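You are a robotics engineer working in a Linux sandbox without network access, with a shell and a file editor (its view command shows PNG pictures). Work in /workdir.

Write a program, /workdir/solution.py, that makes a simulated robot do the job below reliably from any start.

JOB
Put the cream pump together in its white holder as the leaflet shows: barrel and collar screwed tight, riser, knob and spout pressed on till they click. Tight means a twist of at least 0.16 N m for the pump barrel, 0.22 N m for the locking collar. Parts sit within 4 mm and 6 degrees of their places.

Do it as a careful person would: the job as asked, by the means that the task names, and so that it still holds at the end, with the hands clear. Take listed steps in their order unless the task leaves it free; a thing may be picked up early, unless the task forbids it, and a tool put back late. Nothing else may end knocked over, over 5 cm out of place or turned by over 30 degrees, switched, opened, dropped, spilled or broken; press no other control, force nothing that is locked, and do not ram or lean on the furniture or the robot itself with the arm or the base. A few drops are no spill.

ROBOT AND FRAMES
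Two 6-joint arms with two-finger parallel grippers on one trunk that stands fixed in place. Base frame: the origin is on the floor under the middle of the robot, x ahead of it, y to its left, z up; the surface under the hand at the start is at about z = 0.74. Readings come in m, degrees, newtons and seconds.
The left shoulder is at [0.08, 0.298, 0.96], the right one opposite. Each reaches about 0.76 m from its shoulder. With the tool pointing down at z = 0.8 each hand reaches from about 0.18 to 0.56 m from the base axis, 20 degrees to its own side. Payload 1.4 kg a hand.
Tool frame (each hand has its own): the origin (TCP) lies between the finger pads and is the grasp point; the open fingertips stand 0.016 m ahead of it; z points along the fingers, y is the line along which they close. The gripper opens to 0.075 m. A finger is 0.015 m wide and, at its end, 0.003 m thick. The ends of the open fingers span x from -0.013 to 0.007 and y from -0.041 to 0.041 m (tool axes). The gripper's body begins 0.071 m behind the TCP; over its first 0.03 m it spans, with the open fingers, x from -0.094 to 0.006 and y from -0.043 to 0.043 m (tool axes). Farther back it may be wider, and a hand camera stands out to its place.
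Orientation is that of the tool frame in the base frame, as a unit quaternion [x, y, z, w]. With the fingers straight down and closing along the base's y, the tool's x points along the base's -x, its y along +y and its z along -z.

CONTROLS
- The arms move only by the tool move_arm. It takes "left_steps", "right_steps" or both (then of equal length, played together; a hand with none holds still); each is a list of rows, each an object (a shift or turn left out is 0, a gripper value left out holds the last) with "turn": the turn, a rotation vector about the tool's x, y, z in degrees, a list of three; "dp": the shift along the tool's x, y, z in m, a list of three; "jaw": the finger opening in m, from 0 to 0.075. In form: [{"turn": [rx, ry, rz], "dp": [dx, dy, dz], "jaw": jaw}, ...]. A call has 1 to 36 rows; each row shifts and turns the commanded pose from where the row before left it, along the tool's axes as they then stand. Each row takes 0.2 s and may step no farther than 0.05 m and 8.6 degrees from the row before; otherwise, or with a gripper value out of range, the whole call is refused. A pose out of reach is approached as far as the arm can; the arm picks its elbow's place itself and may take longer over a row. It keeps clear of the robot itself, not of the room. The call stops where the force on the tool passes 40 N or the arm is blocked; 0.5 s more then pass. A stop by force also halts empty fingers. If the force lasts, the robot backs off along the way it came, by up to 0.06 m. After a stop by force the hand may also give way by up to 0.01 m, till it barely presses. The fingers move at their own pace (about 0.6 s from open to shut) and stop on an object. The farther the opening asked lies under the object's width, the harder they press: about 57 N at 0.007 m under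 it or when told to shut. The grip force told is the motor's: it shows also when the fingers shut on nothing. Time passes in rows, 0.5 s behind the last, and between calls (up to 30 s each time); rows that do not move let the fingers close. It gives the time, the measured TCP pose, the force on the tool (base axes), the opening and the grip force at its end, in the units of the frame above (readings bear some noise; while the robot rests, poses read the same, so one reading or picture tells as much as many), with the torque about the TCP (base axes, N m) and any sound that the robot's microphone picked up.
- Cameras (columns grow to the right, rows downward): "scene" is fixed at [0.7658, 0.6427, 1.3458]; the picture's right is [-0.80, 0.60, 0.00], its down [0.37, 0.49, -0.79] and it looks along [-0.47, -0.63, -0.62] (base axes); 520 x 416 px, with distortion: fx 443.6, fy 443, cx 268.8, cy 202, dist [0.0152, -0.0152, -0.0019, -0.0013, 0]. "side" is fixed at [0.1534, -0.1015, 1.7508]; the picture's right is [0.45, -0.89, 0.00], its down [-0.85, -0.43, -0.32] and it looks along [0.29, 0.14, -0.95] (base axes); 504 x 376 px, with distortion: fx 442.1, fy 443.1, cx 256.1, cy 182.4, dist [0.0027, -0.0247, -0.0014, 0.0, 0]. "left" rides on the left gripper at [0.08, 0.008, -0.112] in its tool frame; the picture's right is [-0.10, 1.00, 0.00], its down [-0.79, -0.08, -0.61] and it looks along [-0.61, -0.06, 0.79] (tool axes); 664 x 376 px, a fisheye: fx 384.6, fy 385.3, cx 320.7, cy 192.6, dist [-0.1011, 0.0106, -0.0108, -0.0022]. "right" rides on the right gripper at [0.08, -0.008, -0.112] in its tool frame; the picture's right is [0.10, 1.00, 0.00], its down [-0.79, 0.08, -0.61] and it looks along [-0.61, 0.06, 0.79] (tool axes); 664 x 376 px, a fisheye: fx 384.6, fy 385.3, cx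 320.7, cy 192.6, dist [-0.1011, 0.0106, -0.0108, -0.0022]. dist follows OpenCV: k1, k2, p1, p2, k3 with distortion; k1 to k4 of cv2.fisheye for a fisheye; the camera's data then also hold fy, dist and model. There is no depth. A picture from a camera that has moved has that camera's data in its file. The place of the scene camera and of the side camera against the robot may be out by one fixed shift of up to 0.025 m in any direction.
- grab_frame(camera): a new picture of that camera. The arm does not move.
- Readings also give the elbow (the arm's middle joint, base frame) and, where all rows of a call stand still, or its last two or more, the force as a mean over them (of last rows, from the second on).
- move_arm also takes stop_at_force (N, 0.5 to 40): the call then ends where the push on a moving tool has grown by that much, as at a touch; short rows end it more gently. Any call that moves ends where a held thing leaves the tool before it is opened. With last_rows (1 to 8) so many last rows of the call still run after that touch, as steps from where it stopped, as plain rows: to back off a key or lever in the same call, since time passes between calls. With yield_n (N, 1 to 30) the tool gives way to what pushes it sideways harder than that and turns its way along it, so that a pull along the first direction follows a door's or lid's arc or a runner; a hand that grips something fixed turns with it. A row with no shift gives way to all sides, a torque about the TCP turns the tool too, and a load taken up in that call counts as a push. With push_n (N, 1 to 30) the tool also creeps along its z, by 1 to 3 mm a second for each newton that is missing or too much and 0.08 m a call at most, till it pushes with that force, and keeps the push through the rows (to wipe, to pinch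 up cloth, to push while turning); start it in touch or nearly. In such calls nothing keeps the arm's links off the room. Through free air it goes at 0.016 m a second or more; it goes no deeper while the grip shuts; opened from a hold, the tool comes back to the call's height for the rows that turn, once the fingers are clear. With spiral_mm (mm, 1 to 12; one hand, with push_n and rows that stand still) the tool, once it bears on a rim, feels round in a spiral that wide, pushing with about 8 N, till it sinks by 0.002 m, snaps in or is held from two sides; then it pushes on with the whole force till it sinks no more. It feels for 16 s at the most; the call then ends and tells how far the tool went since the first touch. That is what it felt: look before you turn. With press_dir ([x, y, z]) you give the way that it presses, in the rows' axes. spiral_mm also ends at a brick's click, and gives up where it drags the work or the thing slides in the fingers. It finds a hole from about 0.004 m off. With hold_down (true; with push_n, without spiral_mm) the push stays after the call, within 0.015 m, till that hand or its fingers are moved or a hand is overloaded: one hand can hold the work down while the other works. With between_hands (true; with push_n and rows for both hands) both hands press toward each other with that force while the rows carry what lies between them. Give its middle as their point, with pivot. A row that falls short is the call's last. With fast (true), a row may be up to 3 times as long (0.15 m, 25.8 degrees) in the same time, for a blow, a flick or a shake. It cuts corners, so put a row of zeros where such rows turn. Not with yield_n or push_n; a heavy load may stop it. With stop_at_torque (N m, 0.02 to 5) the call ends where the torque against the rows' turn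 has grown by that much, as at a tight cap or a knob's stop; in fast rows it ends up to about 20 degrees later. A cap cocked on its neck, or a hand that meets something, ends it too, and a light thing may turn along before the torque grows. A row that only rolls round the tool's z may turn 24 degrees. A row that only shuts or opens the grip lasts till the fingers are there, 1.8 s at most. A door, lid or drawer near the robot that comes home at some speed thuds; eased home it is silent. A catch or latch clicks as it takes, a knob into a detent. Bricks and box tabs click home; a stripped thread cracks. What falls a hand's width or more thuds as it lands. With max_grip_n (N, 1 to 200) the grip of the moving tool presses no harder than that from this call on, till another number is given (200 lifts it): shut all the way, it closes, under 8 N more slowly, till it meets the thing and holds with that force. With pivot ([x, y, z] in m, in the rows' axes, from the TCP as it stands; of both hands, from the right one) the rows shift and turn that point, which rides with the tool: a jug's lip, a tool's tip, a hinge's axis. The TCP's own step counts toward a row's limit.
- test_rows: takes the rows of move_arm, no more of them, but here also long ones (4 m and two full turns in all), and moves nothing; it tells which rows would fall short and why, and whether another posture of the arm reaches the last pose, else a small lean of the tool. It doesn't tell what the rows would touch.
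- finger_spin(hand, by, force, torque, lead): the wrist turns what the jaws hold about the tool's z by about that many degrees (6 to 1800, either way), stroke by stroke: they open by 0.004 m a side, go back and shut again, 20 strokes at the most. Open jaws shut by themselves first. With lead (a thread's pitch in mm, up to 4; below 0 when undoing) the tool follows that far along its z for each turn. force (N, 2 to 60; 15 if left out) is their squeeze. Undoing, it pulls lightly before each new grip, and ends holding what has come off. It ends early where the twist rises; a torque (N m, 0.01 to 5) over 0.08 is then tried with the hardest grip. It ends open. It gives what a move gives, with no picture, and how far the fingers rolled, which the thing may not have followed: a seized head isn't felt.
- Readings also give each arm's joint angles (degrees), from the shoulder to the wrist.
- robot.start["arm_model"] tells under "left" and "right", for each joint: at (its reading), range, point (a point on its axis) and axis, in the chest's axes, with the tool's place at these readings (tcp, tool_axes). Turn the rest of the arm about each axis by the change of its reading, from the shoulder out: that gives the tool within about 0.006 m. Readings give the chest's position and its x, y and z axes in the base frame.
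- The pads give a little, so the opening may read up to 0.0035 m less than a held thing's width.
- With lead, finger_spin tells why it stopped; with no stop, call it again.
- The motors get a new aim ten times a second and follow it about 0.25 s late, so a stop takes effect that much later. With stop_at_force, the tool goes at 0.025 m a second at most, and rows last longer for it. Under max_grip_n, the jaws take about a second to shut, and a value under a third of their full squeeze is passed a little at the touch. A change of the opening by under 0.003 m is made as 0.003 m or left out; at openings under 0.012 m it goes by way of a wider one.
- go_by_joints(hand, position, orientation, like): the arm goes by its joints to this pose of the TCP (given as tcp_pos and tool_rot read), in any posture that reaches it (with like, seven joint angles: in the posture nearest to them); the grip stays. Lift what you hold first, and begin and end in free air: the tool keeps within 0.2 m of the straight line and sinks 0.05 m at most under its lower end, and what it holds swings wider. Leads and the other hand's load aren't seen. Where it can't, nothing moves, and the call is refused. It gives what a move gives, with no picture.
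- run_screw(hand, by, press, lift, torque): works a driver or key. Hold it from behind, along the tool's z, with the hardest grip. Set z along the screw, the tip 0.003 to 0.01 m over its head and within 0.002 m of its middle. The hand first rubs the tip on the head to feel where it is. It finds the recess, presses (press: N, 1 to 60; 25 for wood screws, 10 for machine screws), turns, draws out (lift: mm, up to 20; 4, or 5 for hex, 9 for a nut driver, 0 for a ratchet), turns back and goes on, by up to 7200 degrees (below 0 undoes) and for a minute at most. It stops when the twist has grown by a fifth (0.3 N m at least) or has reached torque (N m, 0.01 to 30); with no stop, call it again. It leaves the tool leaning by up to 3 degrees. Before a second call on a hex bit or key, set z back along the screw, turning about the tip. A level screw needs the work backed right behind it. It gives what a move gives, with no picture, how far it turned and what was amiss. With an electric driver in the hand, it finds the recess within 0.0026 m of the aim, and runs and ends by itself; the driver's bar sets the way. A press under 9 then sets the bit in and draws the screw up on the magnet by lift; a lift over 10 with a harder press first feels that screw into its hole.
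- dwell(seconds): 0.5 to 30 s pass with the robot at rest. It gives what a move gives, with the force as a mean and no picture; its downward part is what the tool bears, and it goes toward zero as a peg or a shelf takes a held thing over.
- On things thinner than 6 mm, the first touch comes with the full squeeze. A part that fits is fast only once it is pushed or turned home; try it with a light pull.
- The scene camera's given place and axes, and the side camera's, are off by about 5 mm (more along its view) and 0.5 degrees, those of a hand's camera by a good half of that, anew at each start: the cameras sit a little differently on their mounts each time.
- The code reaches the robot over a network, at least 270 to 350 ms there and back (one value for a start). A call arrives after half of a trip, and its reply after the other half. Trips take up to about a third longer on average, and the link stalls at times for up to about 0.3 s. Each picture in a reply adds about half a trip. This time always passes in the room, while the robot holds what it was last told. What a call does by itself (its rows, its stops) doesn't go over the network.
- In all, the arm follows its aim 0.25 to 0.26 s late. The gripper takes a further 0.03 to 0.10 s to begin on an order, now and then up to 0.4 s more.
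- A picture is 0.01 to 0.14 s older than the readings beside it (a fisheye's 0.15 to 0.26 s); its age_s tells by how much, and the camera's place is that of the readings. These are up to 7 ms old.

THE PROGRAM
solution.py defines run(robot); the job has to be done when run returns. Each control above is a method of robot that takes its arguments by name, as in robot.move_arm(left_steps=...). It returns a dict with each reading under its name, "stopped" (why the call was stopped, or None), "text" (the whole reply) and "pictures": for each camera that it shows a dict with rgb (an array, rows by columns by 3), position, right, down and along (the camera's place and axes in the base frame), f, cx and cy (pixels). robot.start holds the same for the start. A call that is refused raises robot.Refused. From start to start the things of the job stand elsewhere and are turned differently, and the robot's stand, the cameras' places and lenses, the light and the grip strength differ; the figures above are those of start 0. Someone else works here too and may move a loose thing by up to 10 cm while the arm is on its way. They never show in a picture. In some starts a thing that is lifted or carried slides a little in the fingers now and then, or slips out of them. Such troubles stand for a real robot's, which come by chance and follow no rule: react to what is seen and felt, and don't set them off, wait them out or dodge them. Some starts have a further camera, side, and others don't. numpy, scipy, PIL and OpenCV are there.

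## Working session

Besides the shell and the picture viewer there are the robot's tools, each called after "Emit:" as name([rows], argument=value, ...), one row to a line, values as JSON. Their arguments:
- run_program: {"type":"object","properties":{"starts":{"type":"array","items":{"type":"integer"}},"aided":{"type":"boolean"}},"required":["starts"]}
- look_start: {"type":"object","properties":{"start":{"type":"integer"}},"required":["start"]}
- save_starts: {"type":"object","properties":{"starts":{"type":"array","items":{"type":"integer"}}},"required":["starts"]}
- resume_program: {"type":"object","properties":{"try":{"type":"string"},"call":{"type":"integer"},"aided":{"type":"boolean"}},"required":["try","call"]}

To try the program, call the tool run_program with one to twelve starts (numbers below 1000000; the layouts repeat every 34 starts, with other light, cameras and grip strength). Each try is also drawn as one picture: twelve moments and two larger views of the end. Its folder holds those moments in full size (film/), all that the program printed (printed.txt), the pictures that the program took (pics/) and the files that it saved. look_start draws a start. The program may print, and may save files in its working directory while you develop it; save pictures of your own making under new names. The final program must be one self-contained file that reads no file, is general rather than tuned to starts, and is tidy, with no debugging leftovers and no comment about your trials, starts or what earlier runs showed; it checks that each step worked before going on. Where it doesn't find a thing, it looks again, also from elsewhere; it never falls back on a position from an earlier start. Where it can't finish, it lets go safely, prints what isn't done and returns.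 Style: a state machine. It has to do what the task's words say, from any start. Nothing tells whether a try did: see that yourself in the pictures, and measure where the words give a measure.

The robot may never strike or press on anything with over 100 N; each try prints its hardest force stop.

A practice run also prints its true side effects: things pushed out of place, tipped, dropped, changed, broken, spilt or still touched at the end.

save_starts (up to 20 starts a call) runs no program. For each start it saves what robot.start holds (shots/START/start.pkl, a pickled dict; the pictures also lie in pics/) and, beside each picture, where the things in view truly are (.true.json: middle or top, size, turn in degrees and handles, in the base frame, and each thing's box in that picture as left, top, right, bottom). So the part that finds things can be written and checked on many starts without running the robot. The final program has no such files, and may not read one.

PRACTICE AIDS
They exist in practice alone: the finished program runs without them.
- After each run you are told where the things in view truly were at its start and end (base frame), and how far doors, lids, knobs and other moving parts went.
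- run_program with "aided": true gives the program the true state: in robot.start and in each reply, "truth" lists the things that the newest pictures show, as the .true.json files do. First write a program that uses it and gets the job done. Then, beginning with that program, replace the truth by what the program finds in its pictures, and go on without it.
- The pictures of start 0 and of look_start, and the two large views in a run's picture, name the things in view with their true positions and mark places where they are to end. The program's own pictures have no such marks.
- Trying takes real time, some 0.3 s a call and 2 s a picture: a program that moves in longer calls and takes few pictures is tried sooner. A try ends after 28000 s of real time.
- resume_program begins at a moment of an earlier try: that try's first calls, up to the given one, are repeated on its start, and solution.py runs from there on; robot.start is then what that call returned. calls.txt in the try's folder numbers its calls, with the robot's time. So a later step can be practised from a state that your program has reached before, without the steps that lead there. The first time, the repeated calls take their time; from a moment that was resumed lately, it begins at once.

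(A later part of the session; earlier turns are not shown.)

```bash
cd /workdir && cat src/20_camera.py src/25_fit.py src/30_belief.py
```

```text
# ---------------------------------------------------------------------------------------------
# Pictures, and the fit of a shape's outline to them.
# ---------------------------------------------------------------------------------------------

class Lens:
    def __init__(self, data):
        self.focal = np.array([data["f"], data["fy"]])
        self.centre = np.array([data["cx"], data["cy"]])
        self.bend = np.r_[np.asarray(data["dist"])[::-1], 1]
        self.size = np.array(np.shape(data["rgb"])[1::-1])

    def project(self, points):
        off_axis = length(points[..., :2]) + 1e-12
        angle = np.arctan2(off_axis, points[..., 2])
        radius = angle * np.polyval(self.bend, np.minimum(angle, 1.1) ** 2)
        return points[..., :2] * (radius / off_axis)[..., None] * self.focal + self.centre

    def ray(self, pixels):
        flat = (np.asarray(pixels, float) - self.centre) / self.focal
        angle = radius = length(flat)
        for _ in range(10):
            angle = radius / np.polyval(self.bend, np.minimum(angle, 1.1) ** 2)
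        return np.concatenate([unit(flat) * np.sin(angle)[..., None], np.cos(angle)[..., None]], -1)

    def shows(self, pixels, margin=3):
        within = ((pixels > margin) & (pixels < self.size - 1 - margin)).all(-1)
        return within & (length((pixels - self.centre) / self.focal) < 0.85)


class Picture(Lens):
    """A fisheye picture with the joint angles and the opening at which it was taken."""

    def __init__(self, data, joints, gap):
        super().__init__(data)
        self.rgb, self.joints, self.gap = np.asarray(data["rgb"]), joints, gap

    @property
    @lru_cache(maxsize=4)
    def slopes(self):
        """The colour gradients along the columns and rows, and the size of their grain."""
        smooth = cv2.GaussianBlur(self.rgb.astype(np.float32), (0, 0), 0.8)
        slopes = [cv2.Scharr(smooth, -1, dx, 1 - dx, scale=1 / 32) for dx in (1, 0)]
        unclipped = (smooth.max(2) < 245) & (smooth.max(2) > 50)
        return *slopes, float(np.median(abs(slopes[0][unclipped])))


def sample(image, pixels):
    if not len(pixels):
        return np.zeros(pixels.shape[:-1] + image.shape[2:], image.dtype)
    flat = pixels.reshape(len(pixels), -1, 2).astype(np.float32)
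    values = cv2.remap(image, flat, None, cv2.INTER_LINEAR, borderMode=cv2.BORDER_REPLICATE)
    return values.reshape(pixels.shape[:-1] + image.shape[2:])


# The change of colour on leaving a shape of that tone.
LEAVING = {"dark": (0.33, 0.33, 0.33), "blue": (0.7, 0, -0.7), "red": (-0.8, 0.4, 0.4)}


class Trace:
    """An outline laid over a picture, with the likeliest edges across each of its points."""
    CHOICES = 4

    def __init__(self, picture, shape, outline, relative):
        self.picture, self.shape, self.outline = picture, shape, outline
        points = carry(relative, outline.points)
        self.pixels = picture.project(points)
        self.scale = picture.focal[0] / length(carry(relative, shape.centre))
        moves = np.stack([picture.project(points + 1e-4 * axis) - self.pixels
                          for axis in relative[:3, :3].T], 1) / 1e-4
        self.stride = np.einsum("nkp,nk->np", moves, outline.ways) * shape.step
        across = unit(self.stride[:, ::-1] * (1, -1))
        outward = np.einsum("nkp,nk,np->n", moves, outline.normals, across)
        self.across = across * np.where(outward < 0, -1, 1)[:, None]
        rate = np.einsum("nkp,np->nk", moves, self.across)
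        self.jacobian = np.c_[np.cross(outline.points, rate), rate]
        self.weights = np.minimum(length(self.stride) / 8, 1)
        if shape.tone in LEAVING:
            self.weights *= np.where(outline.outer, 1, 0.4)
        elif shape.tone == "coil":
            self.weights *= outline.outer

    def slopes(self, offsets, strides):
        """The colour gradients across and along each point, at offsets across and strides along."""
        pixels = (self.pixels[:, None, None] + self.across[:, None, None] * offsets[:, None]
                  + self.stride[:, None, None] * np.array(strides)[:, None, None])
        gx, gy = (sample(image, pixels) for image in self.picture.slopes[:2])
        nx, ny = self.across.T[..., None, None, None]
        return gx * nx + gy * ny, gy * nx - gx * ny

    def contrast(self, offsets):
        """The strength of an edge of the expected kind at these offsets across each point."""
        normal, sideways = (slope.mean(1) for slope in self.slopes(offsets, (-0.4, 0, 0.4)))
        strength = length(normal) / 3 ** 0.5
        if self.shape.tone == "coil":
            return self.coil_contrast(offsets, strength)
        if self.shape.tone in LEAVING:
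            strength = np.where(self.outline.outer[:, None], normal @ LEAVING[self.shape.tone], strength)
        return strength - 0.7 * length(sideways) / 3 ** 0.5

    def coil_contrast(self, offsets, strength):
        """A spring ends where its turns do: it is busy within and calm without."""
        turns = abs(self.slopes(offsets, np.linspace(-1.7, 1.7, 9))[1].mean(-1)).mean(1)
        sides = -14 * np.gradient(np.sqrt(turns + self.picture.slopes[2]), offsets, axis=1)
        beyond = np.max([abs(self.slopes(offsets + gap, (0,))[0].mean((1, 3)))
                         for gap in 3 + np.arange(5) * MM * self.scale], 0)
        ends = (strength - beyond) * self.outline.outer[:, None]
        return np.where(abs(self.outline.ways[:, 2:]) > 0.5, sides, ends)

    def search(self, reach):
        offsets = np.arange(-reach - 1.5, reach + 1.6, 0.5)
        contrast = np.maximum(self.contrast(offsets), 0)
        before, here, after = contrast[:, :-2], contrast[:, 1:-1], contrast[:, 2:]
        peaks = np.where((here > before) & (here >= after), here, 0)
        places = offsets[1:-1] + 0.25 * (before - after) / np.minimum(before - 2 * here + after, -1e-6)
        faint = 0.8 + 2 * self.picture.slopes[2]
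        merit = peaks ** 2 / (peaks ** 2 + faint ** 2) * (0.6 + 0.4 * peaks / (peaks + 4 * faint))
        best = np.argsort(-merit, 1)[:, :self.CHOICES]
        self.merits = np.take_along_axis(merit, best, 1)
        self.offsets = np.where(self.merits > 0, np.take_along_axis(places, best, 1), 0)

    def affinity(self, twists, blur):
        misses = self.offsets - (twists @ self.jacobian.T)[..., None]
        return self.merits * np.exp(-0.5 * (misses / blur) ** 2)

    def pull(self, twists, blur):
        """The normal equations that draw each of these twists toward the edges near it."""
        share = self.affinity(twists, blur) ** 2
        share *= self.weights[:, None] / (share.sum(-1, keepdims=True) + 0.05) / blur ** 2
        return ((self.jacobian.T * share.sum(-1)[:, None]) @ self.jacobian,
                (share * self.offsets).sum(-1) @ self.jacobian)

    def support(self, twists, blur=1.2):
        """The weight of the points that lie on an edge."""
        return self.affinity(twists, blur).max(-1) @ self.weights


@dataclass
class Fit:
    relative: np.ndarray        # the shape's pose in the camera's frame
    information: np.ndarray
    support: float              # how much of the outline lies on edges
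    expected: float             # how much of it is in view

    @property
    def share(self):
        return self.support / (self.expected + 0.5)


def seen_outline(picture, shape, relative, screens):
    """The outline less what is out of the picture or behind the screens (shape, pose)."""
    outline = shape.outline(inverse(relative)[:3, 3])
    points = carry(relative, outline.points + 0.3 * MM * outline.normals)
    keep = picture.shows(picture.project(points))
    for screen, place in screens:
        centre = carry(place, screen.centre)
        near = keep & (length(np.cross(unit(points), centre)) < screen.radius)
        if near.any():
            far = 2 if shape is SPRING and screen is BARREL else 1      # its mouth looks like a turn
            hidden = screen.thickness(inverse(place)[:3, 3], points[near] @ place[:3, :3], 0, far)
            keep[near] = hidden < 0.02 * MM
    return outline[keep]


def trace_of(picture, shape, relative, screens):
    return Trace(picture, shape, seen_outline(picture, shape, relative, screens), relative)


def fit_outlines(picture, guesses, prior):
    """The poses at which some shapes lie best on the picture's edges. Each guess is a shape, its
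    pose and its screens, and `prior` is the joint covariance of the poses' twists."""
    stiffness, root = np.linalg.inv(prior), np.linalg.cholesky(prior)
    parts = [slice(6 * index, 6 * index + 6) for index in range(len(guesses))]
    draws = np.random.default_rng(0).normal(size=(150, len(prior)))
    draws[0], twist = 0, np.zeros(len(prior))
    for stage in range(3):
        traces = [trace_of(picture, shape, relative @ from_twist(twist[part]), screens)
                  for (shape, relative, screens), part in zip(guesses, parts)]
        doubt = np.concatenate([length(trace.jacobian @ root[part]) for trace, part in zip(traces, parts)])
        reach = np.clip(2.5 * np.percentile(doubt, 80) / 4 ** stage, 3, 45) if len(doubt) else 3
        for trace in traces:
            trace.search(reach)
        steps = draws[:int(reach * 5) - 14] @ root.T / 4 ** stage
        for blur in np.geomspace(max(1.2, reach / 7), 0.7, 6 if len(steps) > 1 else 3):
            information, pull = np.zeros((len(steps), *prior.shape)), np.zeros(steps.shape)
            for trace, part in zip(traces, parts):
                information[:, part, part], pull[:, part] = trace.pull(steps[:, part], blur)
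            steps = np.linalg.solve(information + stiffness, (pull - stiffness @ twist)[..., None])[..., 0]
        support = np.array([trace.support(steps[:, part]) for trace, part in zip(traces, parts)])
        best = np.argmax(support.sum(0) - 0.5 * (((twist + steps) @ stiffness) * (twist + steps)).sum(1))
        for part in parts:
            twist[part] = to_twist(from_twist(twist[part]) @ from_twist(steps[best, part]))
        if reach == 3:
            break
    return [Fit(guess[1] @ from_twist(twist[part]), information[best, part, part], found, trace.weights.sum())
            for guess, part, found, trace in zip(guesses, parts, support[:, best], traces)]


def slack_of(shape, relative):
    """What the fit of a shape may be wrong by as a whole, as its model isn't exact."""
    toward = inverse(relative)[:3, 3] - shape.centre
    slack = np.diag(spread(0.25, 0.15) ** 2)
    slack[3:, 3:] += np.outer(toward, toward) * (0.25 * MM / shape.radius) ** 2
    return slack * (16 if shape.tone == "coil" else 1)


# ---------------------------------------------------------------------------------------------
# What the robot believes: a tree of uncertain frames under one Kalman filter.
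# ---------------------------------------------------------------------------------------------

def spread(turn, shift):
    """Standard deviations of a twist, from degrees and millimetres (one value or three each)."""
    return np.r_[np.broadcast_to(turn, 3) * DEG, np.broadcast_to(shift, 3) * MM]


def seen(origin, target):
    return inverse(origin.pose()) @ target.pose()


class Belief:
    def __init__(self):
        self.covariance = np.zeros((0, 0))
        self.members = []

    def enrol(self, member, deviations):
        size = len(self.covariance)
        self.covariance = np.pad(self.covariance, (0, len(deviations)))
        self.covariance[size:, size:] = np.diag(np.square(deviations))
        self.members.append(member)
        return slice(size, size + len(deviations))

    def rewrite(self, part, rows, noise):
        """Makes a part of the state a linear function of the old state, plus noise."""
        change = np.eye(len(self.covariance))
        change[part] = rows
        self.covariance = change @ self.covariance @ change.T
        self.covariance[part, part] += noise

    def rows(self, part):
        return np.eye(len(self.covariance))[part]

    @staticmethod
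    def between(origin, target):
        """The pose of one frame in another, and how it depends on the state."""
        relative = seen(origin, target)
        return relative, target.jacobian() - adjoint(inverse(relative)) @ origin.jacobian()

    def constrain(self, rows, deviation):
        """Takes in that these functions of the state are right to within `deviation`."""
        cross = self.covariance @ rows.T
        self.covariance -= cross @ np.linalg.solve(rows @ cross + deviation ** 2 * np.eye(len(rows)), cross.T)

    def observe(self, origin, targets, fits, slack, wobble):
        """Takes in fits of the targets' poses. `slack` is the covariance of what the fits may be
        wrong by, and `wobble` one of the state that is added if they come as a surprise."""
        information = block_diag(*(fit.information for fit in fits))
        rows = np.vstack([self.between(origin, target)[1] for target in targets])

        def misses():
            return np.concatenate([to_twist(inverse(seen(origin, target)) @ fit.relative)
                                   for target, fit in zip(targets, fits)])

        for scale in (0, 1, 4, 16):
            cross = (self.covariance + scale * wobble) @ rows.T
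            gain = np.linalg.solve(np.eye(len(rows)) + information @ (rows @ cross + slack), information)
            if misses() @ gain @ misses() < 10 + 1.5 * len(rows):
                break
        moved = np.zeros(len(cross))
        for _ in range(2):
            step = cross @ gain @ (misses() + rows @ moved) - moved
            moved += step
            for member in self.members:
                member.nudge(step[member.part])
        shrink = cross @ gain @ cross.T
        self.covariance += scale * wobble - (shrink + shrink.T) / 2


class Frame:
    def __init__(self, belief, parent, local, deviations):
        self.belief, self.parent, self.local = belief, parent, local
        self.part = belief.enrol(self, deviations)

    def pose(self):
        return self.parent.pose() @ self.local if self.parent else self.local

    def jacobian(self):
        rows = self.belief.rows(self.part)
        return rows + adjoint(inverse(self.local)) @ self.parent.jacobian() if self.parent else rows

    def nudge(self, step):
        self.local = self.local @ from_twist(step)

    def reset(self, parent, local):
        """Puts the frame somewhere new and forgets what was known of it."""
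        self.parent, self.local = parent, local
        self.belief.rewrite(self.part, 0, 0)

    def attach(self, parent):
        """Hands the frame over to another parent where it stands."""
        local, rows = (self.belief.between(parent, self) if parent
                       else (self.pose(), self.jacobian()))
        self.parent, self.local = parent, local
        self.belief.rewrite(self.part, rows, 0)

    def turn_axes(self, turn):
        self.local = self.local @ turn
        self.belief.rewrite(self.part, adjoint(inverse(turn)) @ self.belief.rows(self.part), 0)

    def unseen_move(self, deviations, pivot):
        """The covariance of a move told in the axes of `pivot`, a pose in the base frame."""
        rates = self.belief.rows(self.part).T @ adjoint(inverse(self.pose()) @ pivot) * deviations
        return rates @ rates.T

    def loosen(self, deviations, pivot):
        self.belief.covariance += self.unseen_move(deviations, pivot)


class Thing(Frame):
    def __init__(self, belief, name, shape):
        super().__init__(belief, None, np.eye(4), np.zeros(6))
        self.name, self.shape, self.known = name, shape, False

    def centre(self):
        return carry(self.pose(), self.shape.centre)

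    def doubt(self, turn, shift):
        """Allows for a move about the thing's centre (degrees and millimetres, base axes)."""
        self.loosen(spread(turn, shift), shifted(*self.centre()))

    def held(self):
        return isinstance(self.parent, Hand)

    def wobble(self):
        """A small move that may have come about unseen."""
        if self.held():
            return self.unseen_move(spread((0.5, 1.5, 0.5), (0.7, 0.1, 0.7)), self.parent.pose())
        return self.unseen_move(spread((0.3, 0.3, 1), (1, 1, 0.3)), shifted(*self.centre()))


# The arm: swing about the upright, shoulder, elbow, wrist pitch, wrist yaw and roll.
SHOULDER_OUT, UPPER_ARM, FOREARM, WRIST = 0.02, 0.264, np.hypot(0.06, 0.245), 0.0741
AXES = (2, 1, 1, 1, 0, 2)
ELBOW_BEND = np.arctan2(0.06, 0.245)
TOOL = np.array([0.044, 0, 0.1663])
LOWEST = np.array([-148, -88, 14, -85, -85, -118]) * DEG
HIGHEST = np.array([148, 118, 175, 85, 85, 118]) * DEG


class Kinematics:
    def __init__(self, base):
        self.base = base

    def links(self, joints):
        """A frame on the axis of each joint, turned with it, and last the tool's."""
        shifts = [0, EX * SHOULDER_OUT, EZ * UPPER_ARM, (-0.06, 0, 0.245), EZ * WRIST, 0]
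        frames = [self.base]
        for axis, shift, angle in zip(AXES, shifts, np.moveaxis(joints, -1, 0)):
            step, i, j = np.tile(np.eye(4), angle.shape + (1, 1)), (axis + 1) % 3, (axis + 2) % 3
            step[..., i, i] = step[..., j, j] = np.cos(angle)
            step[..., j, i], step[..., i, j], step[..., :3, 3] = np.sin(angle), -np.sin(angle), shift
            frames.append(frames[-1] @ step)
        return frames[1:] + [frames[-1] @ pose(shift=TOOL)]

    def forward(self, joints):
        return self.links(joints)[-1]

    def rates(self, joints):
        """The tool's twist for a turn of each joint."""
        *frames, tool = self.links(joints)
        frames = inverse(tool) @ np.array(frames)
        axes = frames[range(6), :3, AXES]
        return np.c_[axes, np.cross(frames[:, :3, 3], axes)].T

    def solve(self, tools):
        """Joint angles for one tool pose or an array of them; NaN where it is too far."""
        tools = inverse(self.base) @ tools
        turn = tools[..., :3, :3]
        x, y, z = np.moveaxis(tools[..., :3, 3] - turn @ TOOL, -1, 0)
        swung = np.arctan2(y, x)
        cos, sin = np.cos(swung)[..., None], np.sin(swung)[..., None]
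        outward = cos * turn[..., 0, :] + sin * turn[..., 1, :]
        sideways = cos * turn[..., 1, :] - sin * turn[..., 0, :]
        pitch = np.arctan2(outward[..., 2], turn[..., 2, 2]) % (2 * np.pi)
        out = np.hypot(x, y) - SHOULDER_OUT - WRIST * np.sin(pitch)
        up = z - WRIST * np.cos(pitch)
        bend = (out ** 2 + up ** 2 - UPPER_ARM ** 2 - FOREARM ** 2) / (2 * UPPER_ARM * FOREARM)
        bend = np.arccos(np.where(abs(bend) < 1, bend, np.nan))
        shoulder = np.arctan2(out, up) - np.arctan2(FOREARM * np.sin(bend),
                                                    UPPER_ARM + FOREARM * np.cos(bend))
        elbow = bend + ELBOW_BEND
        return np.stack([swung, shoulder, elbow, pitch - shoulder - elbow,
                         -np.arcsin(np.clip(sideways[..., 2], -1, 1)),
                         np.arctan2(sideways[..., 0], sideways[..., 1])], -1)
```

```bash
cd /workdir && cat src/35_hand.py src/38_terrain.py src/40_world.py src/50_arm.py
```

```text
def camera_pose(data):
    axes = np.array([data["right"], data["down"], data["along"]], float).T
    return pose(Rotation.from_matrix(axes).as_matrix(), data["position"])


class Hand:
    """The true tool frame. The arm's base is a little off its place, and each joint is off its
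    reading by a constant, by its sag under the weight beyond it, and by some play that changes
    as the arm moves."""
    OFFSETS = np.array([0.1, 1.5, 1.5, 2.5, 1.5, 3.5]) * DEG
    SAG, SAG_SPREAD = np.array([1, 3.5, 5, 5]) * DEG, np.array([1, 4, 4, 4]) * DEG
    PLAY = np.array([0.2, 0.2, 0.2, 0.25, 0.25, 0.25]) * DEG

    def __init__(self, belief, name, start):
        self.belief, self.name, self.side = belief, name, 1 if name == "left" else -1
        self.nominal = Kinematics(shifted(0.06, 0.3 * self.side, 0.96))
        self.base = Frame(belief, None, self.nominal.base, spread(1.2, 10))
        model = start["arm_model"][name]
        tool = pose(Rotation.from_matrix(np.array(model["tool_axes"]).T).as_matrix(),
                    np.add(model["tcp"], start["chest position"]))
        self.mount = inverse(tool) @ camera_pose(start["pictures"][name])
        self.lens = Lens(start["pictures"][name])
        self.errors = np.r_[np.zeros(6), self.SAG, np.zeros(6)]
        self.part = belief.enrol(self, np.r_[self.OFFSETS, self.SAG_SPREAD, self.PLAY])
        self.play = slice(self.part.stop - 6, self.part.stop)
        self.joints = np.array([0, 30, 100, 50, 0, 0]) * DEG
        belief.constrain(self.jacobian()[3:], 4 * MM)
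        self.reading, self.joints = tool, self.nominal.solve(tool)
        self.gap = start[name + "_finger_gap"]
        self.camera = Frame(belief, self, self.mount.copy(), spread(0.2, (1.8, 1.8, 3.8)))

    @property
    def kinematics(self):
        return Kinematics(self.base.local)

    def influence(self, joints):
        """How the errors act on the joints in this posture."""
        _, shoulder, elbow, wrist, yaw, _, tool = self.nominal.links(joints)
        masses = [(carry(tool, (-0.04, 0, -0.11)), 1.0), (0.4 * elbow[:3, 3] + 0.6 * wrist[:3, 3], 1.0),
                  (0.5 * shoulder[:3, 3] + 0.5 * elbow[:3, 3], 1.4)]
        hinges = (shoulder, 1, 3), (elbow, 1, 2), (wrist, 1, 1), (yaw, 0, 1)
        loads = [np.cross(EZ, sum(mass * (point - frame[:3, 3]) for point, mass in masses[:count]))
                 @ frame[:3, axis] for frame, axis, count in hinges]
        return np.c_[np.eye(6), np.eye(6)[:, 1:5] * (np.array(loads) - (0.7, 0.38, 0, 0)), np.eye(6)]

    def posture(self):
        """The true joint angles."""
        return self.joints + self.influence(self.joints) @ self.errors

    def reading_at(self, posture):
        """What the tool's pose will read in this true posture."""
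        joints = posture
        for _ in range(2):
            joints = posture - self.influence(joints) @ self.errors
        return self.nominal.forward(joints)

    def leeway(self, postures):
        """How far the joint nearest to its limit is from it. The elbow's last degrees count for
        less, as they add little reach."""
        offsets = self.errors[:6]
        spare = np.minimum(postures - np.maximum(offsets, 0) - LOWEST, HIGHEST - postures + np.minimum(offsets, 0))
        bend = postures[..., 2] - max(offsets[2], 0) - LOWEST[2]
        spare[..., 2] = np.minimum(spare[..., 2], 0.5 * bend * abs(bend))
        return np.nan_to_num(spare, nan=-1).min(-1)

    def pose(self):
        return self.kinematics.forward(self.posture())

    def jacobian(self):
        joints = self.kinematics.rates(self.posture()) @ self.influence(self.joints)
        return joints @ self.belief.rows(self.part) + adjoint(seen(self, self.base)) @ self.base.jacobian()

    def nudge(self, step):
        self.errors = self.errors + step

    def wobble(self):
        rates = self.belief.rows(self.play).T * self.PLAY
        return rates @ rates.T

    def arrive(self, reading, gap):
        """Takes a new reading. The farther the arm went, the less is known of its play."""
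        joints = self.nominal.solve(reading)
        moved = np.maximum(abs(joints - self.joints) - 0.1 * DEG, 0)
        kept = np.exp(-(moved / (15 * DEG)) ** 1.5 - (moved.max() / (40 * DEG)) ** 1.5)
        self.reading, self.joints, self.gap = reading, joints, gap
        self.errors[-6:] *= kept
        self.belief.rewrite(self.play, kept[:, None] * self.belief.rows(self.play),
                            np.diag((1 - kept ** 2) * self.PLAY ** 2))

    def pieces(self, posture=None, gap=None):
        """The shapes of hand and arm with their poses, in one posture or in several."""
        links = self.kinematics.links(self.posture() if posture is None else posture)
        half = (self.gap if gap is None else gap) / 2
        return [(CAMERA, links[-1]), (PALM, links[-1]),
                *((shape, links[-1] @ shifted(y=side * half)) for side, shape in FINGERS.items()),
                *((shape, links[index]) for index, shape in LINKS.items())]


class Terrain:
    """The height of all that stands in the way, on a grid, widened by several margins."""
    CORNER, SIZE = np.array([0.0, -0.75]), np.array([900, 1500])
    MARGINS = (1, 2, 4, 7, 12, 20, 32)

    def __init__(self, pieces):
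        heights = np.full(self.SIZE, TABLE, np.float32)
        for shape, place in pieces:
            self.stamp(heights, shape, place)
        kernels = [cv2.getStructuringElement(kind, (3, 3)) for kind in (cv2.MORPH_RECT, cv2.MORPH_CROSS)]
        levels = []
        for margin in range(1, self.MARGINS[-1] + 1):
            heights = cv2.dilate(heights, kernels[margin % 2])
            if margin in self.MARGINS:
                levels.append(heights)
        self.levels = cv2.merge(levels).reshape(-1, len(levels))

    def cells(self, points):
        return np.clip(np.rint((points[..., :2] - self.CORNER) / MM).astype(int), 0, self.SIZE - 1)

    def stamp(self, heights, shape, place):
        cells = self.cells(carry(place, shape.skin))
        low, high = np.maximum(cells.min(0) - 2, 0), np.minimum(cells.max(0) + 3, self.SIZE)
        coarse = 1 if shape.step < 5 * MM else 3
        grid = np.moveaxis(np.mgrid[low[0]:high[0]:coarse, low[1]:high[1]:coarse], 0, -1)
        sky = place[:3, 3] + 1000 * EZ
        floor = np.pad(grid.reshape(-1, 2) * MM + self.CORNER, ((0, 0), (0, 1)))
        eye, rays = carry(inverse(place), sky), (floor - sky) @ place[:3, :3] / sky[2]
        depth = np.full(len(rays), np.inf)
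        for solid in shape.solids:
            enter, leave = solid.crossing(eye, rays)
            depth = np.where(enter < leave, np.minimum(depth, enter), depth)
        for cut in shape.cuts if shape is HOLDER else ():
            enter, leave = cut.crossing(eye, rays)
            depth = np.where(enter < leave, np.maximum(depth, leave), depth)
        tops = (sky[2] - depth).reshape(grid.shape[:2]).repeat(coarse, 0).repeat(coarse, 1)
        patch = heights[low[0]:high[0], low[1]:high[1]]
        np.maximum(patch, tops[:patch.shape[0], :patch.shape[1]], out=patch)

    def floors(self, points):
        """For each margin, the highest top within it of each point."""
        cells = self.cells(points)
        return self.levels.take(cells[..., 0] * self.SIZE[1] + cells[..., 1], 0)

    def clearance(self, points):
        room = points[..., 2:].astype(np.float32) - self.floors(points)
        return np.minimum(room, np.float32(MM) * np.array(self.MARGINS, np.float32)).max(-1)

    def room(self, hand, postures, gap, load=None):
        """For each posture, the least clearance of the arm beyond what its parts need. `load` is
        a shape with its pose in the hand."""
        pieces = hand.pieces(postures, gap)
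        tools = pieces[0][1]
        clouds = [(shape.skin, places) for shape, places in pieces]
        clouds += [(FINGERTIPS[side], tools @ shifted(y=side * gap / 2)) for side in FINGERTIPS]
        least = np.full(len(postures), np.inf)
        for points, places in clouds:
            alive = least > -2 * MM
            need = 0.05 * length(carry_all(places[:1], points)[0] - carry(tools[0], 0.01 * EZ))
            need = np.minimum(np.maximum(need - 0.025 * gap, 0), 12 * MM)
            spare = self.clearance(carry_all(places[alive], points)) - need
            least[alive] = np.minimum(least[alive], spare.min(1))
        if load:
            points = carry_all(tools @ load[1], load[0].skin)
            least = np.minimum(least, self.clearance(points).min(1))
        return least


SHAPES = {"holder": HOLDER, "left board": BOARD, "right board": BOARD, "leaflet": LEAFLET,
          "body": BODY, "first ball": BALL, "second ball": BALL, "barrel": BARREL, "riser": RISER,
          "spring": SPRING, "plunger": PLUNGER, "cover": COVER, "collar": COLLAR, "knob": KNOB,
          "spout": SPOUT}
RESTS = {"left board": LEFT_RESTS, "right board": RIGHT_RESTS}


class World:
    def __init__(self, start):
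        self.belief = Belief()
        self.hands = {name: Hand(self.belief, name, start) for name in ("left", "right")}
        self.things = {name: Thing(self.belief, name, shape) for name, shape in SHAPES.items()}

    def known(self):
        return [thing for thing in self.things.values() if thing.known]

    def pieces(self, but=()):
        """The shapes of the known things with their poses."""
        things = [thing for thing in self.known() if thing not in but]
        return ([(thing.shape, thing.pose()) for thing in things]
                + [(RESTS[thing.name], thing.pose()) for thing in things if thing.name in RESTS])

    def other(self, hand):
        return self.hands["right" if hand.name == "left" else "left"]

    def terrain(self, but=(), arm=None):
        """What is in the way: the things, the surroundings and perhaps one hand with its arm."""
        return Terrain([(SURROUNDINGS, np.eye(4)), *self.pieces(but), *(arm.pieces() if arm else ())])

    def screens(self, hand, but=()):
        """All that may hide something from a hand's camera, in that camera's frame."""
        back = inverse(hand.camera.pose())
        pieces = self.pieces(but) + hand.pieces()[1:4] + self.other(hand).pieces()
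        return [(shape, back @ place) for shape, place in pieces]

    def in_view(self, hand, thing, within):
        points = carry(seen(hand.camera, thing), thing.shape.skin[::7])
        return (hand.lens.shows(hand.lens.project(points)) & (length(points) < within)).mean() > 0.1

    def match(self, hand, picture, things, wobble):
        """Fits some things to the picture together, and learns from those that fit."""
        guesses = [(thing.shape, seen(hand.camera, thing), self.screens(hand, [thing])) for thing in things]
        rows = np.vstack([self.belief.between(hand.camera, thing)[1] for thing in things])
        slacks = [slack_of(shape, relative) for shape, relative, _ in guesses]
        prior = rows @ (self.belief.covariance + 6 * wobble) @ rows.T + block_diag(*slacks)
        fits = fit_outlines(picture, guesses, prior)
        good = [found for found in zip(things, fits, slacks) if found[1].share > 0.42]
        if good:
            self.belief.observe(hand.camera, [found[0] for found in good], [found[1] for found in good],
                                block_diag(*(found[2] for found in good)), wobble)
        return fits

    def learn(self, hand, picture, *things):
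        """Places the camera by the things at rest, and then fits each of these."""
        resting = [thing for thing in self.known() if not thing.held() and thing not in things
                   and thing.shape is not LEAFLET and self.in_view(hand, thing, 0.4)]
        anchors = [thing for thing in resting + list(things) if not thing.held() and thing.shape.tone != "chrome"]
        fits = dict(zip(anchors, self.match(hand, picture, anchors, hand.wobble()))) if anchors else {}
        for thing in things:
            if thing not in fits or fits[thing].share < 0.42:
                wobble = thing.wobble() + (thing.parent.wobble() if thing.held() and thing.parent is not hand else 0)
                fits[thing], = self.match(hand, picture, [thing], wobble)
        return [fits[thing] for thing in things]

    def match_fingers(self, hand, picture):
        """Learns from the fingers in the picture how the camera sits on the hand."""
        jaws = Shape("dark", finger(-1, picture.gap / MM) + finger(1, picture.gap / MM))
        relative, rows = self.belief.between(hand.camera, hand)
        slack = np.diag(spread(0.1, 0.15) ** 2)
        prior = 2 * rows @ self.belief.covariance @ rows.T + slack
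        fit, = fit_outlines(picture, [(jaws, relative, [(PALM, relative)])], prior)
        if fit.share > 0.4:
            self.belief.observe(hand.camera, [hand], [fit], slack, 0)
        return fit


# ---------------------------------------------------------------------------------------------
# Moving an arm.
# ---------------------------------------------------------------------------------------------

class Setback(Exception):
    """Something did not go as planned, and the step has to be tried anew."""


OPEN, SHUT = 0.075, 0.0


def joint_line(start, end, step=5 * DEG):
    count = 1 + int(abs(end - start).max() / step)
    return np.linspace(start, end, count + 1)[1:]


class Arm:
    def __init__(self, robot, world, hand):
        self.robot, self.world, self.hand, self.name = robot, world, hand, hand.name
        self.command, self.reply, self.load = hand.reading, robot.start, None
        self.parking = np.array([10 * hand.side, -12, 108, 66, 0, 0]) * DEG

    def call(self, control, **arguments):
        reply = self.reply = getattr(self.robot, control)(**arguments)
        for name, hand in self.world.hands.items():
            turn = Rotation.from_quat(reply[name + "_tool_rot"]).as_matrix()
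            hand.arrive(pose(turn, reply[name + "_tcp_pos"]), reply[name + "_finger_gap"])
        if reply["stopped"]:
            self.command = self.hand.reading
        return reply

    def play(self, commands, step=0.04, jaw=None, rest=0, **options):
        """Sends the command through these poses. Tells why it was stopped, if it was."""
        rows = []
        for goal in commands:
            whole = to_twist(inverse(self.command) @ goal)
            count = 1 + int(max(length(whole[:3]) / (8 * DEG), length(whole[3:]) / step))
            for remaining in range(count, 0, -1):
                twist = to_twist(inverse(self.command) @ goal) / remaining
                self.command = self.command @ from_twist(twist)
                rows.append({"turn": (twist[:3] / DEG).tolist(), "dp": twist[3:].tolist()})
        rows += [{"turn": [0, 0, 0], "dp": [0, 0, 0]} for _ in range(rest)]
        if jaw is not None:
            rows[0]["jaw"] = float(np.clip(jaw, SHUT, OPEN))
        for first in range(0, len(rows), 36):
            options[self.name + "_steps"] = rows[first:first + 36]
            if self.call("move_arm", **options)["stopped"]:
                break
        return self.reply["stopped"]

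    def strain(self):
        """How far the tool is held off its command, in base axes. The arm acts like a spring."""
        return self.hand.reading[:3, 3] - self.command[:3, 3]

    def trim(self, share=0.6):
        """In free air, takes what the tool is off its command for an error of the joints."""
        self.command = blend(self.command, self.hand.reading, share)

    def posture_for(self, tool):
        posture = self.hand.kinematics.solve(tool)
        if self.hand.leeway(posture) < 0:
            raise Setback(f"out of the {self.name} arm's reach")
        return posture

    def glide(self, *tools, **options):
        """Moves through these true poses in straight lines."""
        return self.play([self.hand.reading_at(self.posture_for(tool)) for tool in tools], **options)

    def push(self, *shifts, **options):
        """Shifts the command from where it stands to each of these offsets in turn."""
        return self.play([shifted(*shift) @ self.command for shift in shifts], **options)

    def settle(self, tool, within=0.6 * MM, point=(0, 0, 0), tries=5):
        """Glides through free air till this point of the tool is there; height matters less."""
        for _ in range(tries):
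            miss = (carry(tool, point) - carry(self.hand.pose(), point)) * (1, 1, 0.4)
            turn = to_twist(inverse(self.hand.pose()) @ tool)[:3]
            if length(miss) < within and length(turn) < 0.7 * DEG:
                break
            if self.glide(tool, step=0.015) or length(self.strain()) > 8 * MM:
                raise Setback(f"the {self.name} hand met something")
            self.trim()

    def jaws(self, gap, **options):
        self.play([self.command], jaw=gap, **options)
        return self.hand.gap

    def way_up(self, posture):
        """Postures above this one, 20 mm apart, with the tool leaning out where it has to."""
        kinematics, way = self.hand.kinematics, [posture]
        leans = [turned((np.sin(posture[0]), -np.cos(posture[0]), 0), lean * DEG) for lean in range(25)]
        while len(way) < 13:
            tool = shifted(z=0.02) @ kinematics.forward(way[-1])
            postures = kinematics.solve(np.array([about(tool[:3, 3], lean) @ tool for lean in leans]))
            fine = self.hand.leeway(postures) > min(3 * DEG, self.hand.leeway(way[-1]))
            if not fine.any() or tool[2, 3] > 1.08:
                break
            way.append(postures[fine.argmax()])
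        return np.array(way)

    def route(self, goal, gap):
        """Postures that lead to the goal up, across and down again; None if all are blocked."""
        terrain = self.world.terrain([self.load], self.world.other(self.hand))
        load = self.load and (self.load.shape, self.load.local)
        up, down = self.way_up(self.hand.posture()), self.way_up(goal)
        rooms = [terrain.room(self.hand, way, gap, load) for way in (up, down)]
        usable = [np.minimum.accumulate(room) >= min(room[0], 0) - 2 * MM for room in rooms]
        pairs = sorted(itertools.product(*map(np.flatnonzero, usable)), key=sum)
        for need in (12 * MM, 5 * MM, 0):
            for rise, fall in pairs:
                if min(rooms[0][rise], rooms[1][fall]) >= need:
                    across = joint_line(up[rise], down[fall], 2 * DEG)
                    if terrain.room(self.hand, across, gap, load).min() >= need:
                        return [*up[1:rise + 1], *joint_line(up[rise], down[fall]), *down[:fall][::-1]]
        return None

    def travel(self, goal, jaw=None):
        """Goes to a posture through free air, after the other arm has made way if it must."""
        gap = self.hand.gap if jaw is None else max(jaw, self.hand.gap)
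        route = self.route(goal, gap)
        if route is None and not self.partner.parked():
            self.partner.park()
            route = self.route(goal, gap)
        if route is None:
            raise Setback(f"no free way for the {self.name} arm")
        if jaw is not None and self.world.terrain().room(self.hand, self.hand.posture()[None], gap) < 2 * MM:
            self.follow(route[:3])
            route = route[3:] or route[-1:]
        self.follow(route, jaw=jaw)

    def follow(self, postures, **options):
        if self.play([self.hand.reading_at(posture) for posture in postures], rest=2, **options):
            raise Setback(f"the {self.name} arm was stopped")
        self.trim(0.8)

    def above(self, tool, gap, need):
        """The lowest posture over this pose at which the empty hand has that much room."""
        way = self.way_up(self.posture_for(tool))
        roomy = self.world.terrain().room(self.hand, way, gap) > need
        return way[roomy.argmax() if roomy.any() else -1]

    def parked(self):
        return abs(self.hand.posture() - self.parking).max() < 5 * DEG

    def park(self):
        route = None if self.parked() else self.route(self.parking, self.hand.gap)
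        if route:
            self.follow(route)

    def picture(self):
        data = self.robot.grab_frame(camera=self.name)["pictures"][self.name]
        self.hand.arrive(camera_pose(data) @ inverse(self.hand.mount), self.hand.gap)
        return Picture(data, self.hand.joints, self.hand.gap)
```

```bash
cd /workdir && cat src/55_grasp.py src/65_steps.py src/70_cell.py src/72_join.py
```

```text
# ---------------------------------------------------------------------------------------------
# Choosing grasps and viewpoints.
# ---------------------------------------------------------------------------------------------

@dataclass(frozen=True)
class Grip:
    """A place to hold a part by (millimetres): round about its z, or flat across its y."""
    point: tuple
    width: float
    cost: float = 0
    round: bool = True


GRIPS = {
    BODY: (Grip((RISER_X, 0, 33), 31.8, 0.3), Grip((8, 0, 16), 36, round=False)),
    BALL: (Grip((0, 0, 7), 14),),
    BARREL: (Grip((0, 0, 70), 41.2), Grip((0, 0, 50), 41.2, 0.1)),
    RISER: (Grip((0, 0, 94), 22), Grip((0, 0, 65), 22, 0.1)),
    SPRING: (Grip((0, 0, 45), 24), Grip((0, 0, 32), 24, 0.3)),
    PLUNGER: (Grip((0, 0, 53), 13.9), Grip((0, 0, 40), 13.9, 0.3)),
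    COVER: (Grip((3, 0, 8), 56.2, round=False), Grip((-25, 0, 8), 56.2, 0.5, False),
            Grip((30, 0, 8), 56.2, 0.5, False)),
    COLLAR: (Grip((0, 0, 12), 49.5),),
    KNOB: (Grip((0, 0, 18.5), 35.5),),
    SPOUT: (Grip((0, 0, 17), 24.4),),
}
SYMMETRIC = BALL, BARREL, RISER, SPRING, PLUNGER, COLLAR, KNOB
FINGERTIP = 16 * MM


@dataclass
class Grasp:
    tool: np.ndarray        # in the part's axes
    point: np.ndarray
    width: float
    cost: float
    family: int             # shared by grasps that differ only by a turn about the part's z


@lru_cache
def grasps_of(shape):
    grasps, down = [], turned(EY, np.pi)
    depths = {11: 0, 7.5: 0.2, 4.5: 0.6} if shape is not BALL else {4.5: 0, 2.5: 0.5}
    kinds = itertools.product(GRIPS[shape], depths, range(-170, 181, 10))
    for family, (grip, depth, pitch) in enumerate(kinds):
        point = np.array(grip.point) * MM
        lean = down @ turned(EY, pitch * DEG) @ shifted(z=depth * MM - FINGERTIP)
        grasps += [Grasp(shifted(*point) @ turned(EZ, azimuth * DEG) @ lean, point, grip.width * MM,
                         grip.cost + depths[depth], family)
                   for azimuth in range(0, 360, 15 if grip.round else 180)]
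    return grasps


def rate_grasps(hand, grasps, place, terrain, opening, lift):
    """The cost of each grasp on a part at this pose, where the hand comes and goes from above."""
    tools = place @ np.array([grasp.tool for grasp in grasps])
    postures = hand.kinematics.solve(tools)
    leeway = np.minimum(hand.leeway(postures), hand.leeway(hand.kinematics.solve(shifted(z=lift) @ tools)))
    tilt, slope = np.arccos(np.clip(-tools[:, 2, 2], -1, 1)), abs(tools[:, 2, 1])
    fine = (leeway > 3 * DEG) & (tilt < 85 * DEG) & (slope < 0.4)
    room, widths = np.full(len(grasps), -1.0), np.array([grasp.width for grasp in grasps])
    for width in np.unique(widths[fine]):
        group = fine & (widths == width)
        room[group] = terrain.room(hand, postures[group], min(width + opening, OPEN))
    cost = ((tilt / (55 * DEG)) ** 2 + 8 * slope ** 2 + 2 * np.exp(-leeway / (10 * DEG))
            + 1.5 * np.exp(-np.maximum(room, 0) / (2 * MM)))
    return np.where(room > 0, cost, np.inf)


def pair_grasps(shape, pick, put):
    """The cheapest grasp for both ends, as (cost, grasp at the pick, grasp at the put)."""
    grasps = grasps_of(shape)
    pick = pick + [grasp.cost for grasp in grasps]
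    partner = np.arange(len(grasps))
    if shape in SYMMETRIC:
        families = np.array([grasp.family for grasp in grasps])
        order = np.lexsort((put, families))
        partner = order[np.searchsorted(families[order], families)]
    best = np.argmin(pick + put[partner])
    return pick[best] + put[partner[best]], grasps[best], grasps[partner[best]]


@lru_cache
def camera_rosette():
    """Directions to look along, each with the ways that the camera may be turned on it."""
    sights = np.array([turned(EZ, azimuth * DEG) @ turned(EY, elevation * DEG) @ pose(np.c_[-EY, -EZ, EX])
                       for azimuth in range(0, 360, 15) for elevation in (12, 22, 35, 50, 65, 85)])
    turns = np.array([turned(EZ, spin * DEG) @ turned(EY, aside * DEG) @ turned(EX, -above * DEG)
                      for spin in range(-180, 180, 30) for aside, above in ((0, 3), (0, 14), (-25, 12), (25, 12))])
    return (sights[:, None] @ turns).reshape(-1, 4, 4), sights[:, :3, 2].repeat(len(turns), 0)


def hidden_by(pieces, eye, points):
    rays = points.reshape(-1, 3) - eye
    depths = [shape.thickness(carry(inverse(place), eye), rays @ place[:3, :3], 0, 1) for shape, place in pieces]
    return (sum(depths, np.zeros(len(rays))) > 0).reshape(points.shape[:-1])


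def viewpoints(world, hand, points, preference, but=(), gap=OPEN):
    """Postures from which a hand's camera sees these points, the best first. `preference` gives
    the cost of looking along each of several directions."""
    centre, reaches = points.mean(0), (0.16, 0.19, 0.23, 0.3)
    cameras, views = (np.concatenate([array] * len(reaches)) for array in camera_rosette())
    distances = np.repeat(reaches, len(views) // len(reaches))
    cameras[:, :3, 3] = centre - views * distances[:, None]
    postures = hand.kinematics.solve(cameras @ inverse(hand.camera.local))
    leeway = hand.leeway(postures)
    cameras, views, distances, postures, leeway = (array[leeway > 4 * DEG] for array in
                                                   (cameras, views, distances, postures, leeway))
    local = (points - cameras[:, None, :3, 3]) @ cameras[:, :3, :3]
    own = [(shape, inverse(hand.camera.pose()) @ place) for shape, place in hand.pieces(gap=gap)[1:4]]
    hidden = ~hand.lens.shows(hand.lens.project(local), 20) | hidden_by(own, np.zeros(3), local)
    cost = (preference(views) + distances / 0.1 + np.exp(-leeway / (8 * DEG))
            + 0.15 * abs(postures - hand.posture()).max(1))
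    order = np.argsort(cost + 4 * hidden.mean(1))[:1200]
    terrain = world.terrain(arm=world.other(hand))
    screens, chosen = world.other(hand).pieces() + world.pieces(but), {}
    for index in order[terrain.room(hand, postures[order], gap) > 8 * MM]:
        eye = cameras[index, :3, 3]
        if tuple(eye) not in chosen and len(chosen) < 60:
            chosen[tuple(eye)] = cost[index] + 4 * (hidden[index] | hidden_by(screens, eye, points)).mean(), index
    return [postures[index] for _, index in sorted(chosen.values())]


@dataclass(frozen=True)
class Step:
    """One step of the leaflet. Heights are in millimetres above the part's seat."""
    part: str
    base: str           # the thing that it goes on or in
    seat: tuple         # in the axes of the base
    clear: float        # from this height up it is clear of the rest
    low: float          # the hand lowers it to this height
    means: str          # what takes it from there to its seat: "weight", "screw" or "press"


STEPS = (
    Step("body", "holder", (0, 0, 1), 9, 0, "weight"),
    Step("first ball", "body", (BARREL_X, 0, 14), 16.4, 16, "weight"),
    Step("second ball", "body", (RISER_X, 0, 8), 33.5, 33, "weight"),
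    Step("barrel", "body", (BARREL_X, 0, 20.2), 10.2, 9, "screw"),
    Step("riser", "body", (RISER_X, 0, 26.4), 15.1, 2, "press"),
    Step("spring", "barrel", (0, 0, 10), 91, 62, "weight"),
    Step("plunger", "barrel", (0, 0, 64.8), 36.2, 0, "weight"),
    Step("cover", "body", (0, 0, 95), 55, 0, "weight"),
    Step("collar", "barrel", (0, 0, 87.6), 52.5, 9, "screw"),
    Step("knob", "plunger", (0, 0, 64.8), 10.2, 4, "press"),
    Step("spout", "riser", (0, 0, 108.6), 12.6, 4, "press"),
)


# ---------------------------------------------------------------------------------------------
# Skills: looking, picking up and putting down.
# ---------------------------------------------------------------------------------------------

# Postures of the left arm (degrees) from which its camera sees its half of the table.
SURVEY = np.array([[-40, 5, 110, 80, -10, -45], [-20, 40, 65, 65, 20, -90], [-5, 5, 120, 45, 40, -100],
                   [25, 35, 80, 60, 35, -95], [5, 35, 65, 80, -20, 95], [-30, 35, 80, 65, -40, 95],
                   [-10, -15, 135, 50, -40, 90], [-40, -25, 150, 25, -35, 95]]) * DEG

PITCH = 3 * MM
TIGHT = 0.55    # N m as read, which includes up to 0.2 N m of the joints' friction
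SPIRAL_ANGLES = np.sqrt(np.arange(48) * 4 * np.pi)
SPIRAL = np.c_[np.cos(SPIRAL_ANGLES), np.sin(SPIRAL_ANGLES), 0 * SPIRAL_ANGLES] * SPIRAL_ANGLES[:, None] * 0.19 * MM


def swung(tool, point, angle):
    return about(point, turned(EZ, angle)) @ tool


@dataclass
class Carry:
    """A way to bring a part somewhere: the arm, its grasp, and the part's pose at the end."""
    cost: float
    arm: Arm
    grasp: Grasp
    goal: np.ndarray


class Cell:
    def __init__(self, robot):
        self.world = World(robot.start)
        self.things = self.world.things
        self.arms = [Arm(robot, self.world, hand) for hand in self.world.hands.values()]
        self.arms[0].partner, self.arms[1].partner = self.arms[::-1]

    def look(self, arm, *things):
        return self.world.learn(arm.hand, arm.picture(), *things)

    def straighten(self, thing):
        """Turns the axes of a round thing about its own z so that x is level."""
        place = thing.pose()
        if thing.shape is BALL:
            thing.turn_axes(about(BALL.centre, pose(place[:3, :3].T)))
        elif thing.shape in SYMMETRIC:
            thing.turn_axes(turned(EZ, np.arctan2(-place[2, 0], place[2, 1])))

    def plan_carry(self, thing, goal, lift=0.03):
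        self.straighten(thing)
        grasps = grasps_of(thing.shape)
        here = self.world.terrain()
        there = Terrain([(SURROUNDINGS, np.eye(4)), (thing.shape, goal), *self.world.pieces([thing])])
        options = []
        for arm in self.arms:
            pick = rate_grasps(arm.hand, grasps, thing.pose(), here, 0.012, 0.03)
            put = rate_grasps(arm.hand, grasps, goal, there, 0.008, lift)
            cost, first, last = pair_grasps(thing.shape, pick, put)
            options.append(Carry(cost, arm, first, goal @ last.tool @ inverse(first.tool)))
        return min(options, key=lambda option: option.cost)

    def pick(self, arm, thing, grasp):
        gap = min(grasp.width + 0.012, OPEN)
        arm.travel(arm.above(thing.pose() @ grasp.tool, gap, 12 * MM), gap)
        thing.doubt((1, 1, 2), (2, 2, 0.5))
        for height in (0.012, 0):
            self.look(arm, thing)
            arm.settle(shifted(z=height) @ thing.pose() @ grasp.tool, 1.5 * MM, tries=2)
        self.look(arm, thing)
        arm.settle(thing.pose() @ grasp.tool, 1 * MM, tries=3)
        if not -0.0045 < arm.jaws(SHUT) - grasp.width < 0.002:
            arm.jaws(gap)
            raise Setback(f"missed the {thing.name}")
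        self.take_over(arm, thing, grasp)
        arm.glide(shifted(z=0.028) @ arm.hand.pose(), step=0.01)
        arm.trim()

    def take_over(self, arm, thing, grasp):
        """The pads have drawn the part into their middle, and parallel to them."""
        local = seen(arm.hand, thing)
        point = carry(local, grasp.point)
        across = local[:3, :3] @ grasp.tool[:3, 1]
        if next(grip.round for grip in GRIPS[thing.shape] if grip.width * MM == grasp.width):
            across = unit(EY - local[:3, 2] * local[1, 2])
        thing.reset(arm.hand, shifted(y=-point[1]) @ about(point, swing(across, EY)) @ local)
        thing.loosen(spread((1, 2, 1.5), (1, 0.3, 1)), arm.hand.pose() @ shifted(*point * (1, 0, 1)))
        arm.load, arm.grasp = thing, grasp

    def tool_for(self, thing, place):
        """The tool pose that brings the held thing to this pose."""
        return place @ inverse(thing.local)

    def watch(self, arm, points, but):
        """Brings an arm's camera to look at these points from across the other camera's view."""
        theirs = unit((points.mean(0) - arm.partner.hand.camera.pose()[:3, 3]) * (1, 1, 0))

        def preference(views):
            return 1.5 * (unit(views * (1, 1, 0)) @ theirs) ** 2 + 4 * (views[:, 2] + 0.45) ** 2

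        postures = viewpoints(self.world, arm.hand, points, preference, but)
        if not postures:
            raise Setback("no view of the work")
        arm.travel(postures[0], OPEN)

    def seat_of(self, step):
        """Where the part of a step belongs. A round part may stay turned as it is."""
        thing, seat = self.things[step.part], self.things[step.base].pose() @ shifted(*np.multiply(step.seat, MM))
        if thing.held() and thing.shape in SYMMETRIC:
            turn = seat[:3, :3].T @ thing.pose()[:3, :3]
            seat = seat @ turned(EZ, np.arctan2(turn[1, 0] - turn[0, 1], turn[0, 0] + turn[1, 1]))
        return seat

    def height(self, step):
        return self.things[step.part].pose()[2, 3] - self.seat_of(step)[2, 3]

    def align(self, arm, step, height, eyes):
        """Holds the part this high over its seat, by what the cameras of these arms see."""
        thing, base = self.things[step.part], self.things[step.base]
        for _ in range(4):
            before = seen(base, thing)[:2, 3]
            for eye in eyes:
                self.look(eye, base, thing)
            changed = length(seen(base, thing)[:2, 3] - before)
            far = self.height(step) > height + 6 * MM
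            arm.settle(self.tool_for(thing, self.seat_of(step) @ shifted(z=height)), point=thing.local[:3, 3])
            if changed < 0.7 * MM and not far:
                break

    def lower(self, arm, step):
        """Lowers the part, and feels for the opening wherever it is caught on a rim."""
        searches = 0
        while True:
            left = self.height(step) - step.low * MM
            depth = min(6 * MM, max(left, 0) + 3 * MM)
            if arm.push(EZ * (arm.strain()[2] - depth), step=3 * MM):
                raise Setback(f"the {step.part} met something")
            if self.height(step) < (step.low + 3) * MM:
                if depth < 6 * MM or arm.strain()[2] > 3 * MM:
                    return
            elif arm.strain()[2] > 3.5 * MM:
                searches += 1
                if searches > 4 or not self.feel(arm, step):
                    raise Setback(f"the {step.part} does not go in")

    def feel(self, arm, step):
        """Slides the part over the rim in a spiral, pressing lightly, till it sinks."""
        thing = self.things[step.part]
        rim = self.height(step)
        offset = (self.seat_of(step) - thing.pose())[:3, 3] * (1, 1, 0)
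        middle = shifted(*(arm.strain() + offset - 3.2 * MM * EZ)) @ arm.command
        for piece in np.array_split(SPIRAL, 8):
            if arm.play([shifted(*shift) @ middle for shift in piece]):
                return False
            if self.height(step) < rim - 1.8 * MM:
                arm.push(arm.strain() * (1, 1, 0))
                return True
        return False

    def twist_torque(self, arm, axis):
        """The torque with which the tool turns clockwise about an upright through this point."""
        force, torque = (np.array(arm.reply[arm.name + reading]) for reading in ("_force", "_wrist_torque"))
        return (torque + np.cross(arm.hand.pose()[:3, 3] - axis, force))[2]

    def free_arc(self, arm, thing, tool, gap):
        """How far the tool can turn about the thing's upright, clockwise and back."""
        angles = np.arange(-150, 151, 5) * DEG
        postures = arm.hand.kinematics.solve(np.array([swung(tool, thing.centre(), angle) for angle in angles]))
        free = arm.hand.leeway(postures) > 3 * DEG
        terrain = self.world.terrain([thing], arm.partner.hand)
        free[free] = terrain.room(arm.hand, postures[free], gap) > 0
        return [sign * 5 * DEG * np.argmin(np.r_[free[30 + sign::sign], False]) for sign in (-1, 1)]

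    def screw(self, arm, step):
        """Turns the part clockwise about its axis, stroke by stroke, till it is tight."""
        thing, hand = self.things[step.part], arm.hand
        gap, axis = min(arm.grasp.width + 0.01, OPEN), self.seat_of(step)[:3, 3]
        tool = self.tool_for(thing, self.seat_of(step) @ shifted(z=step.low * MM))
        end, start = self.free_arc(arm, thing, tool, gap)
        if start - end < 40 * DEG:
            raise Setback(f"no room to turn the {step.part}")
        angle, turned_by, torque, careful = 0, 0, 0, 0

        def path(first, last, press=0):
            down = press + min(turned_by / (2 * np.pi) * PITCH, step.low * MM)
            angles = np.linspace(first, last, 2 + int(abs(last - first) / (7 * DEG)))[1:]
            return [shifted(z=-down) @ swung(tool, axis, angle) for angle in angles]

        while torque < TIGHT:
            careful = 4 if torque > 0.23 else careful - 1
            piece = 2.5 * DEG if careful > 0 else 16 * DEG
            if angle - piece < end:
                self.note(f"turned {turned_by / DEG:.0f} h {self.height(step) / MM:.1f} T {torque:.2f} strain {arm.strain() / MM}")
                arm.glide(*path(angle, angle))
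                arm.jaws(gap)
                thing.attach(self.things[step.base])
                arm.glide(*path(angle, start))
                arm.trim()
                arm.settle(*path(start, start), 1 * MM, tries=2)
                arm.jaws(SHUT)
                thing.reset(hand, inverse(hand.pose()) @ thing.pose())
                angle = start
            if arm.glide(*path(angle, angle - piece, 5 * MM)) or turned_by > 4.5 * 2 * np.pi:
                raise Setback(f"the {step.part} does not get tight")
            angle, turned_by, torque = angle - piece, turned_by + piece, self.twist_torque(arm, axis)
            if torque > 0.2: self.note(f"    {turned_by / DEG:.0f} T {torque:.2f}")

    def press(self, arm, step):
        """Pushes the part down harder and harder till it clicks."""
        for _ in range(25):
            arm.push(-3 * MM * EZ, step=1.5 * MM)
            self.note(f"  press h {self.height(step) / MM:.1f} strain {arm.strain() / MM} F {arm.reply[arm.name + '_force']}")
            if arm.reply.get("heard"):
                return
            if arm.reply["stopped"] or arm.strain()[2] > 19 * MM or self.height(step) < -9 * MM:
                break
        raise Setback(f"the {step.part} does not click")

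    def release(self, arm):
        """Eases off, opens the fingers and lifts the hand clear."""
        if length(arm.strain()) > 2 * MM:
            arm.play([arm.hand.reading], step=5 * MM)
        arm.jaws(arm.hand.gap + 0.011)
        arm.load = None
        arm.follow(arm.way_up(arm.hand.posture())[1:3])
```

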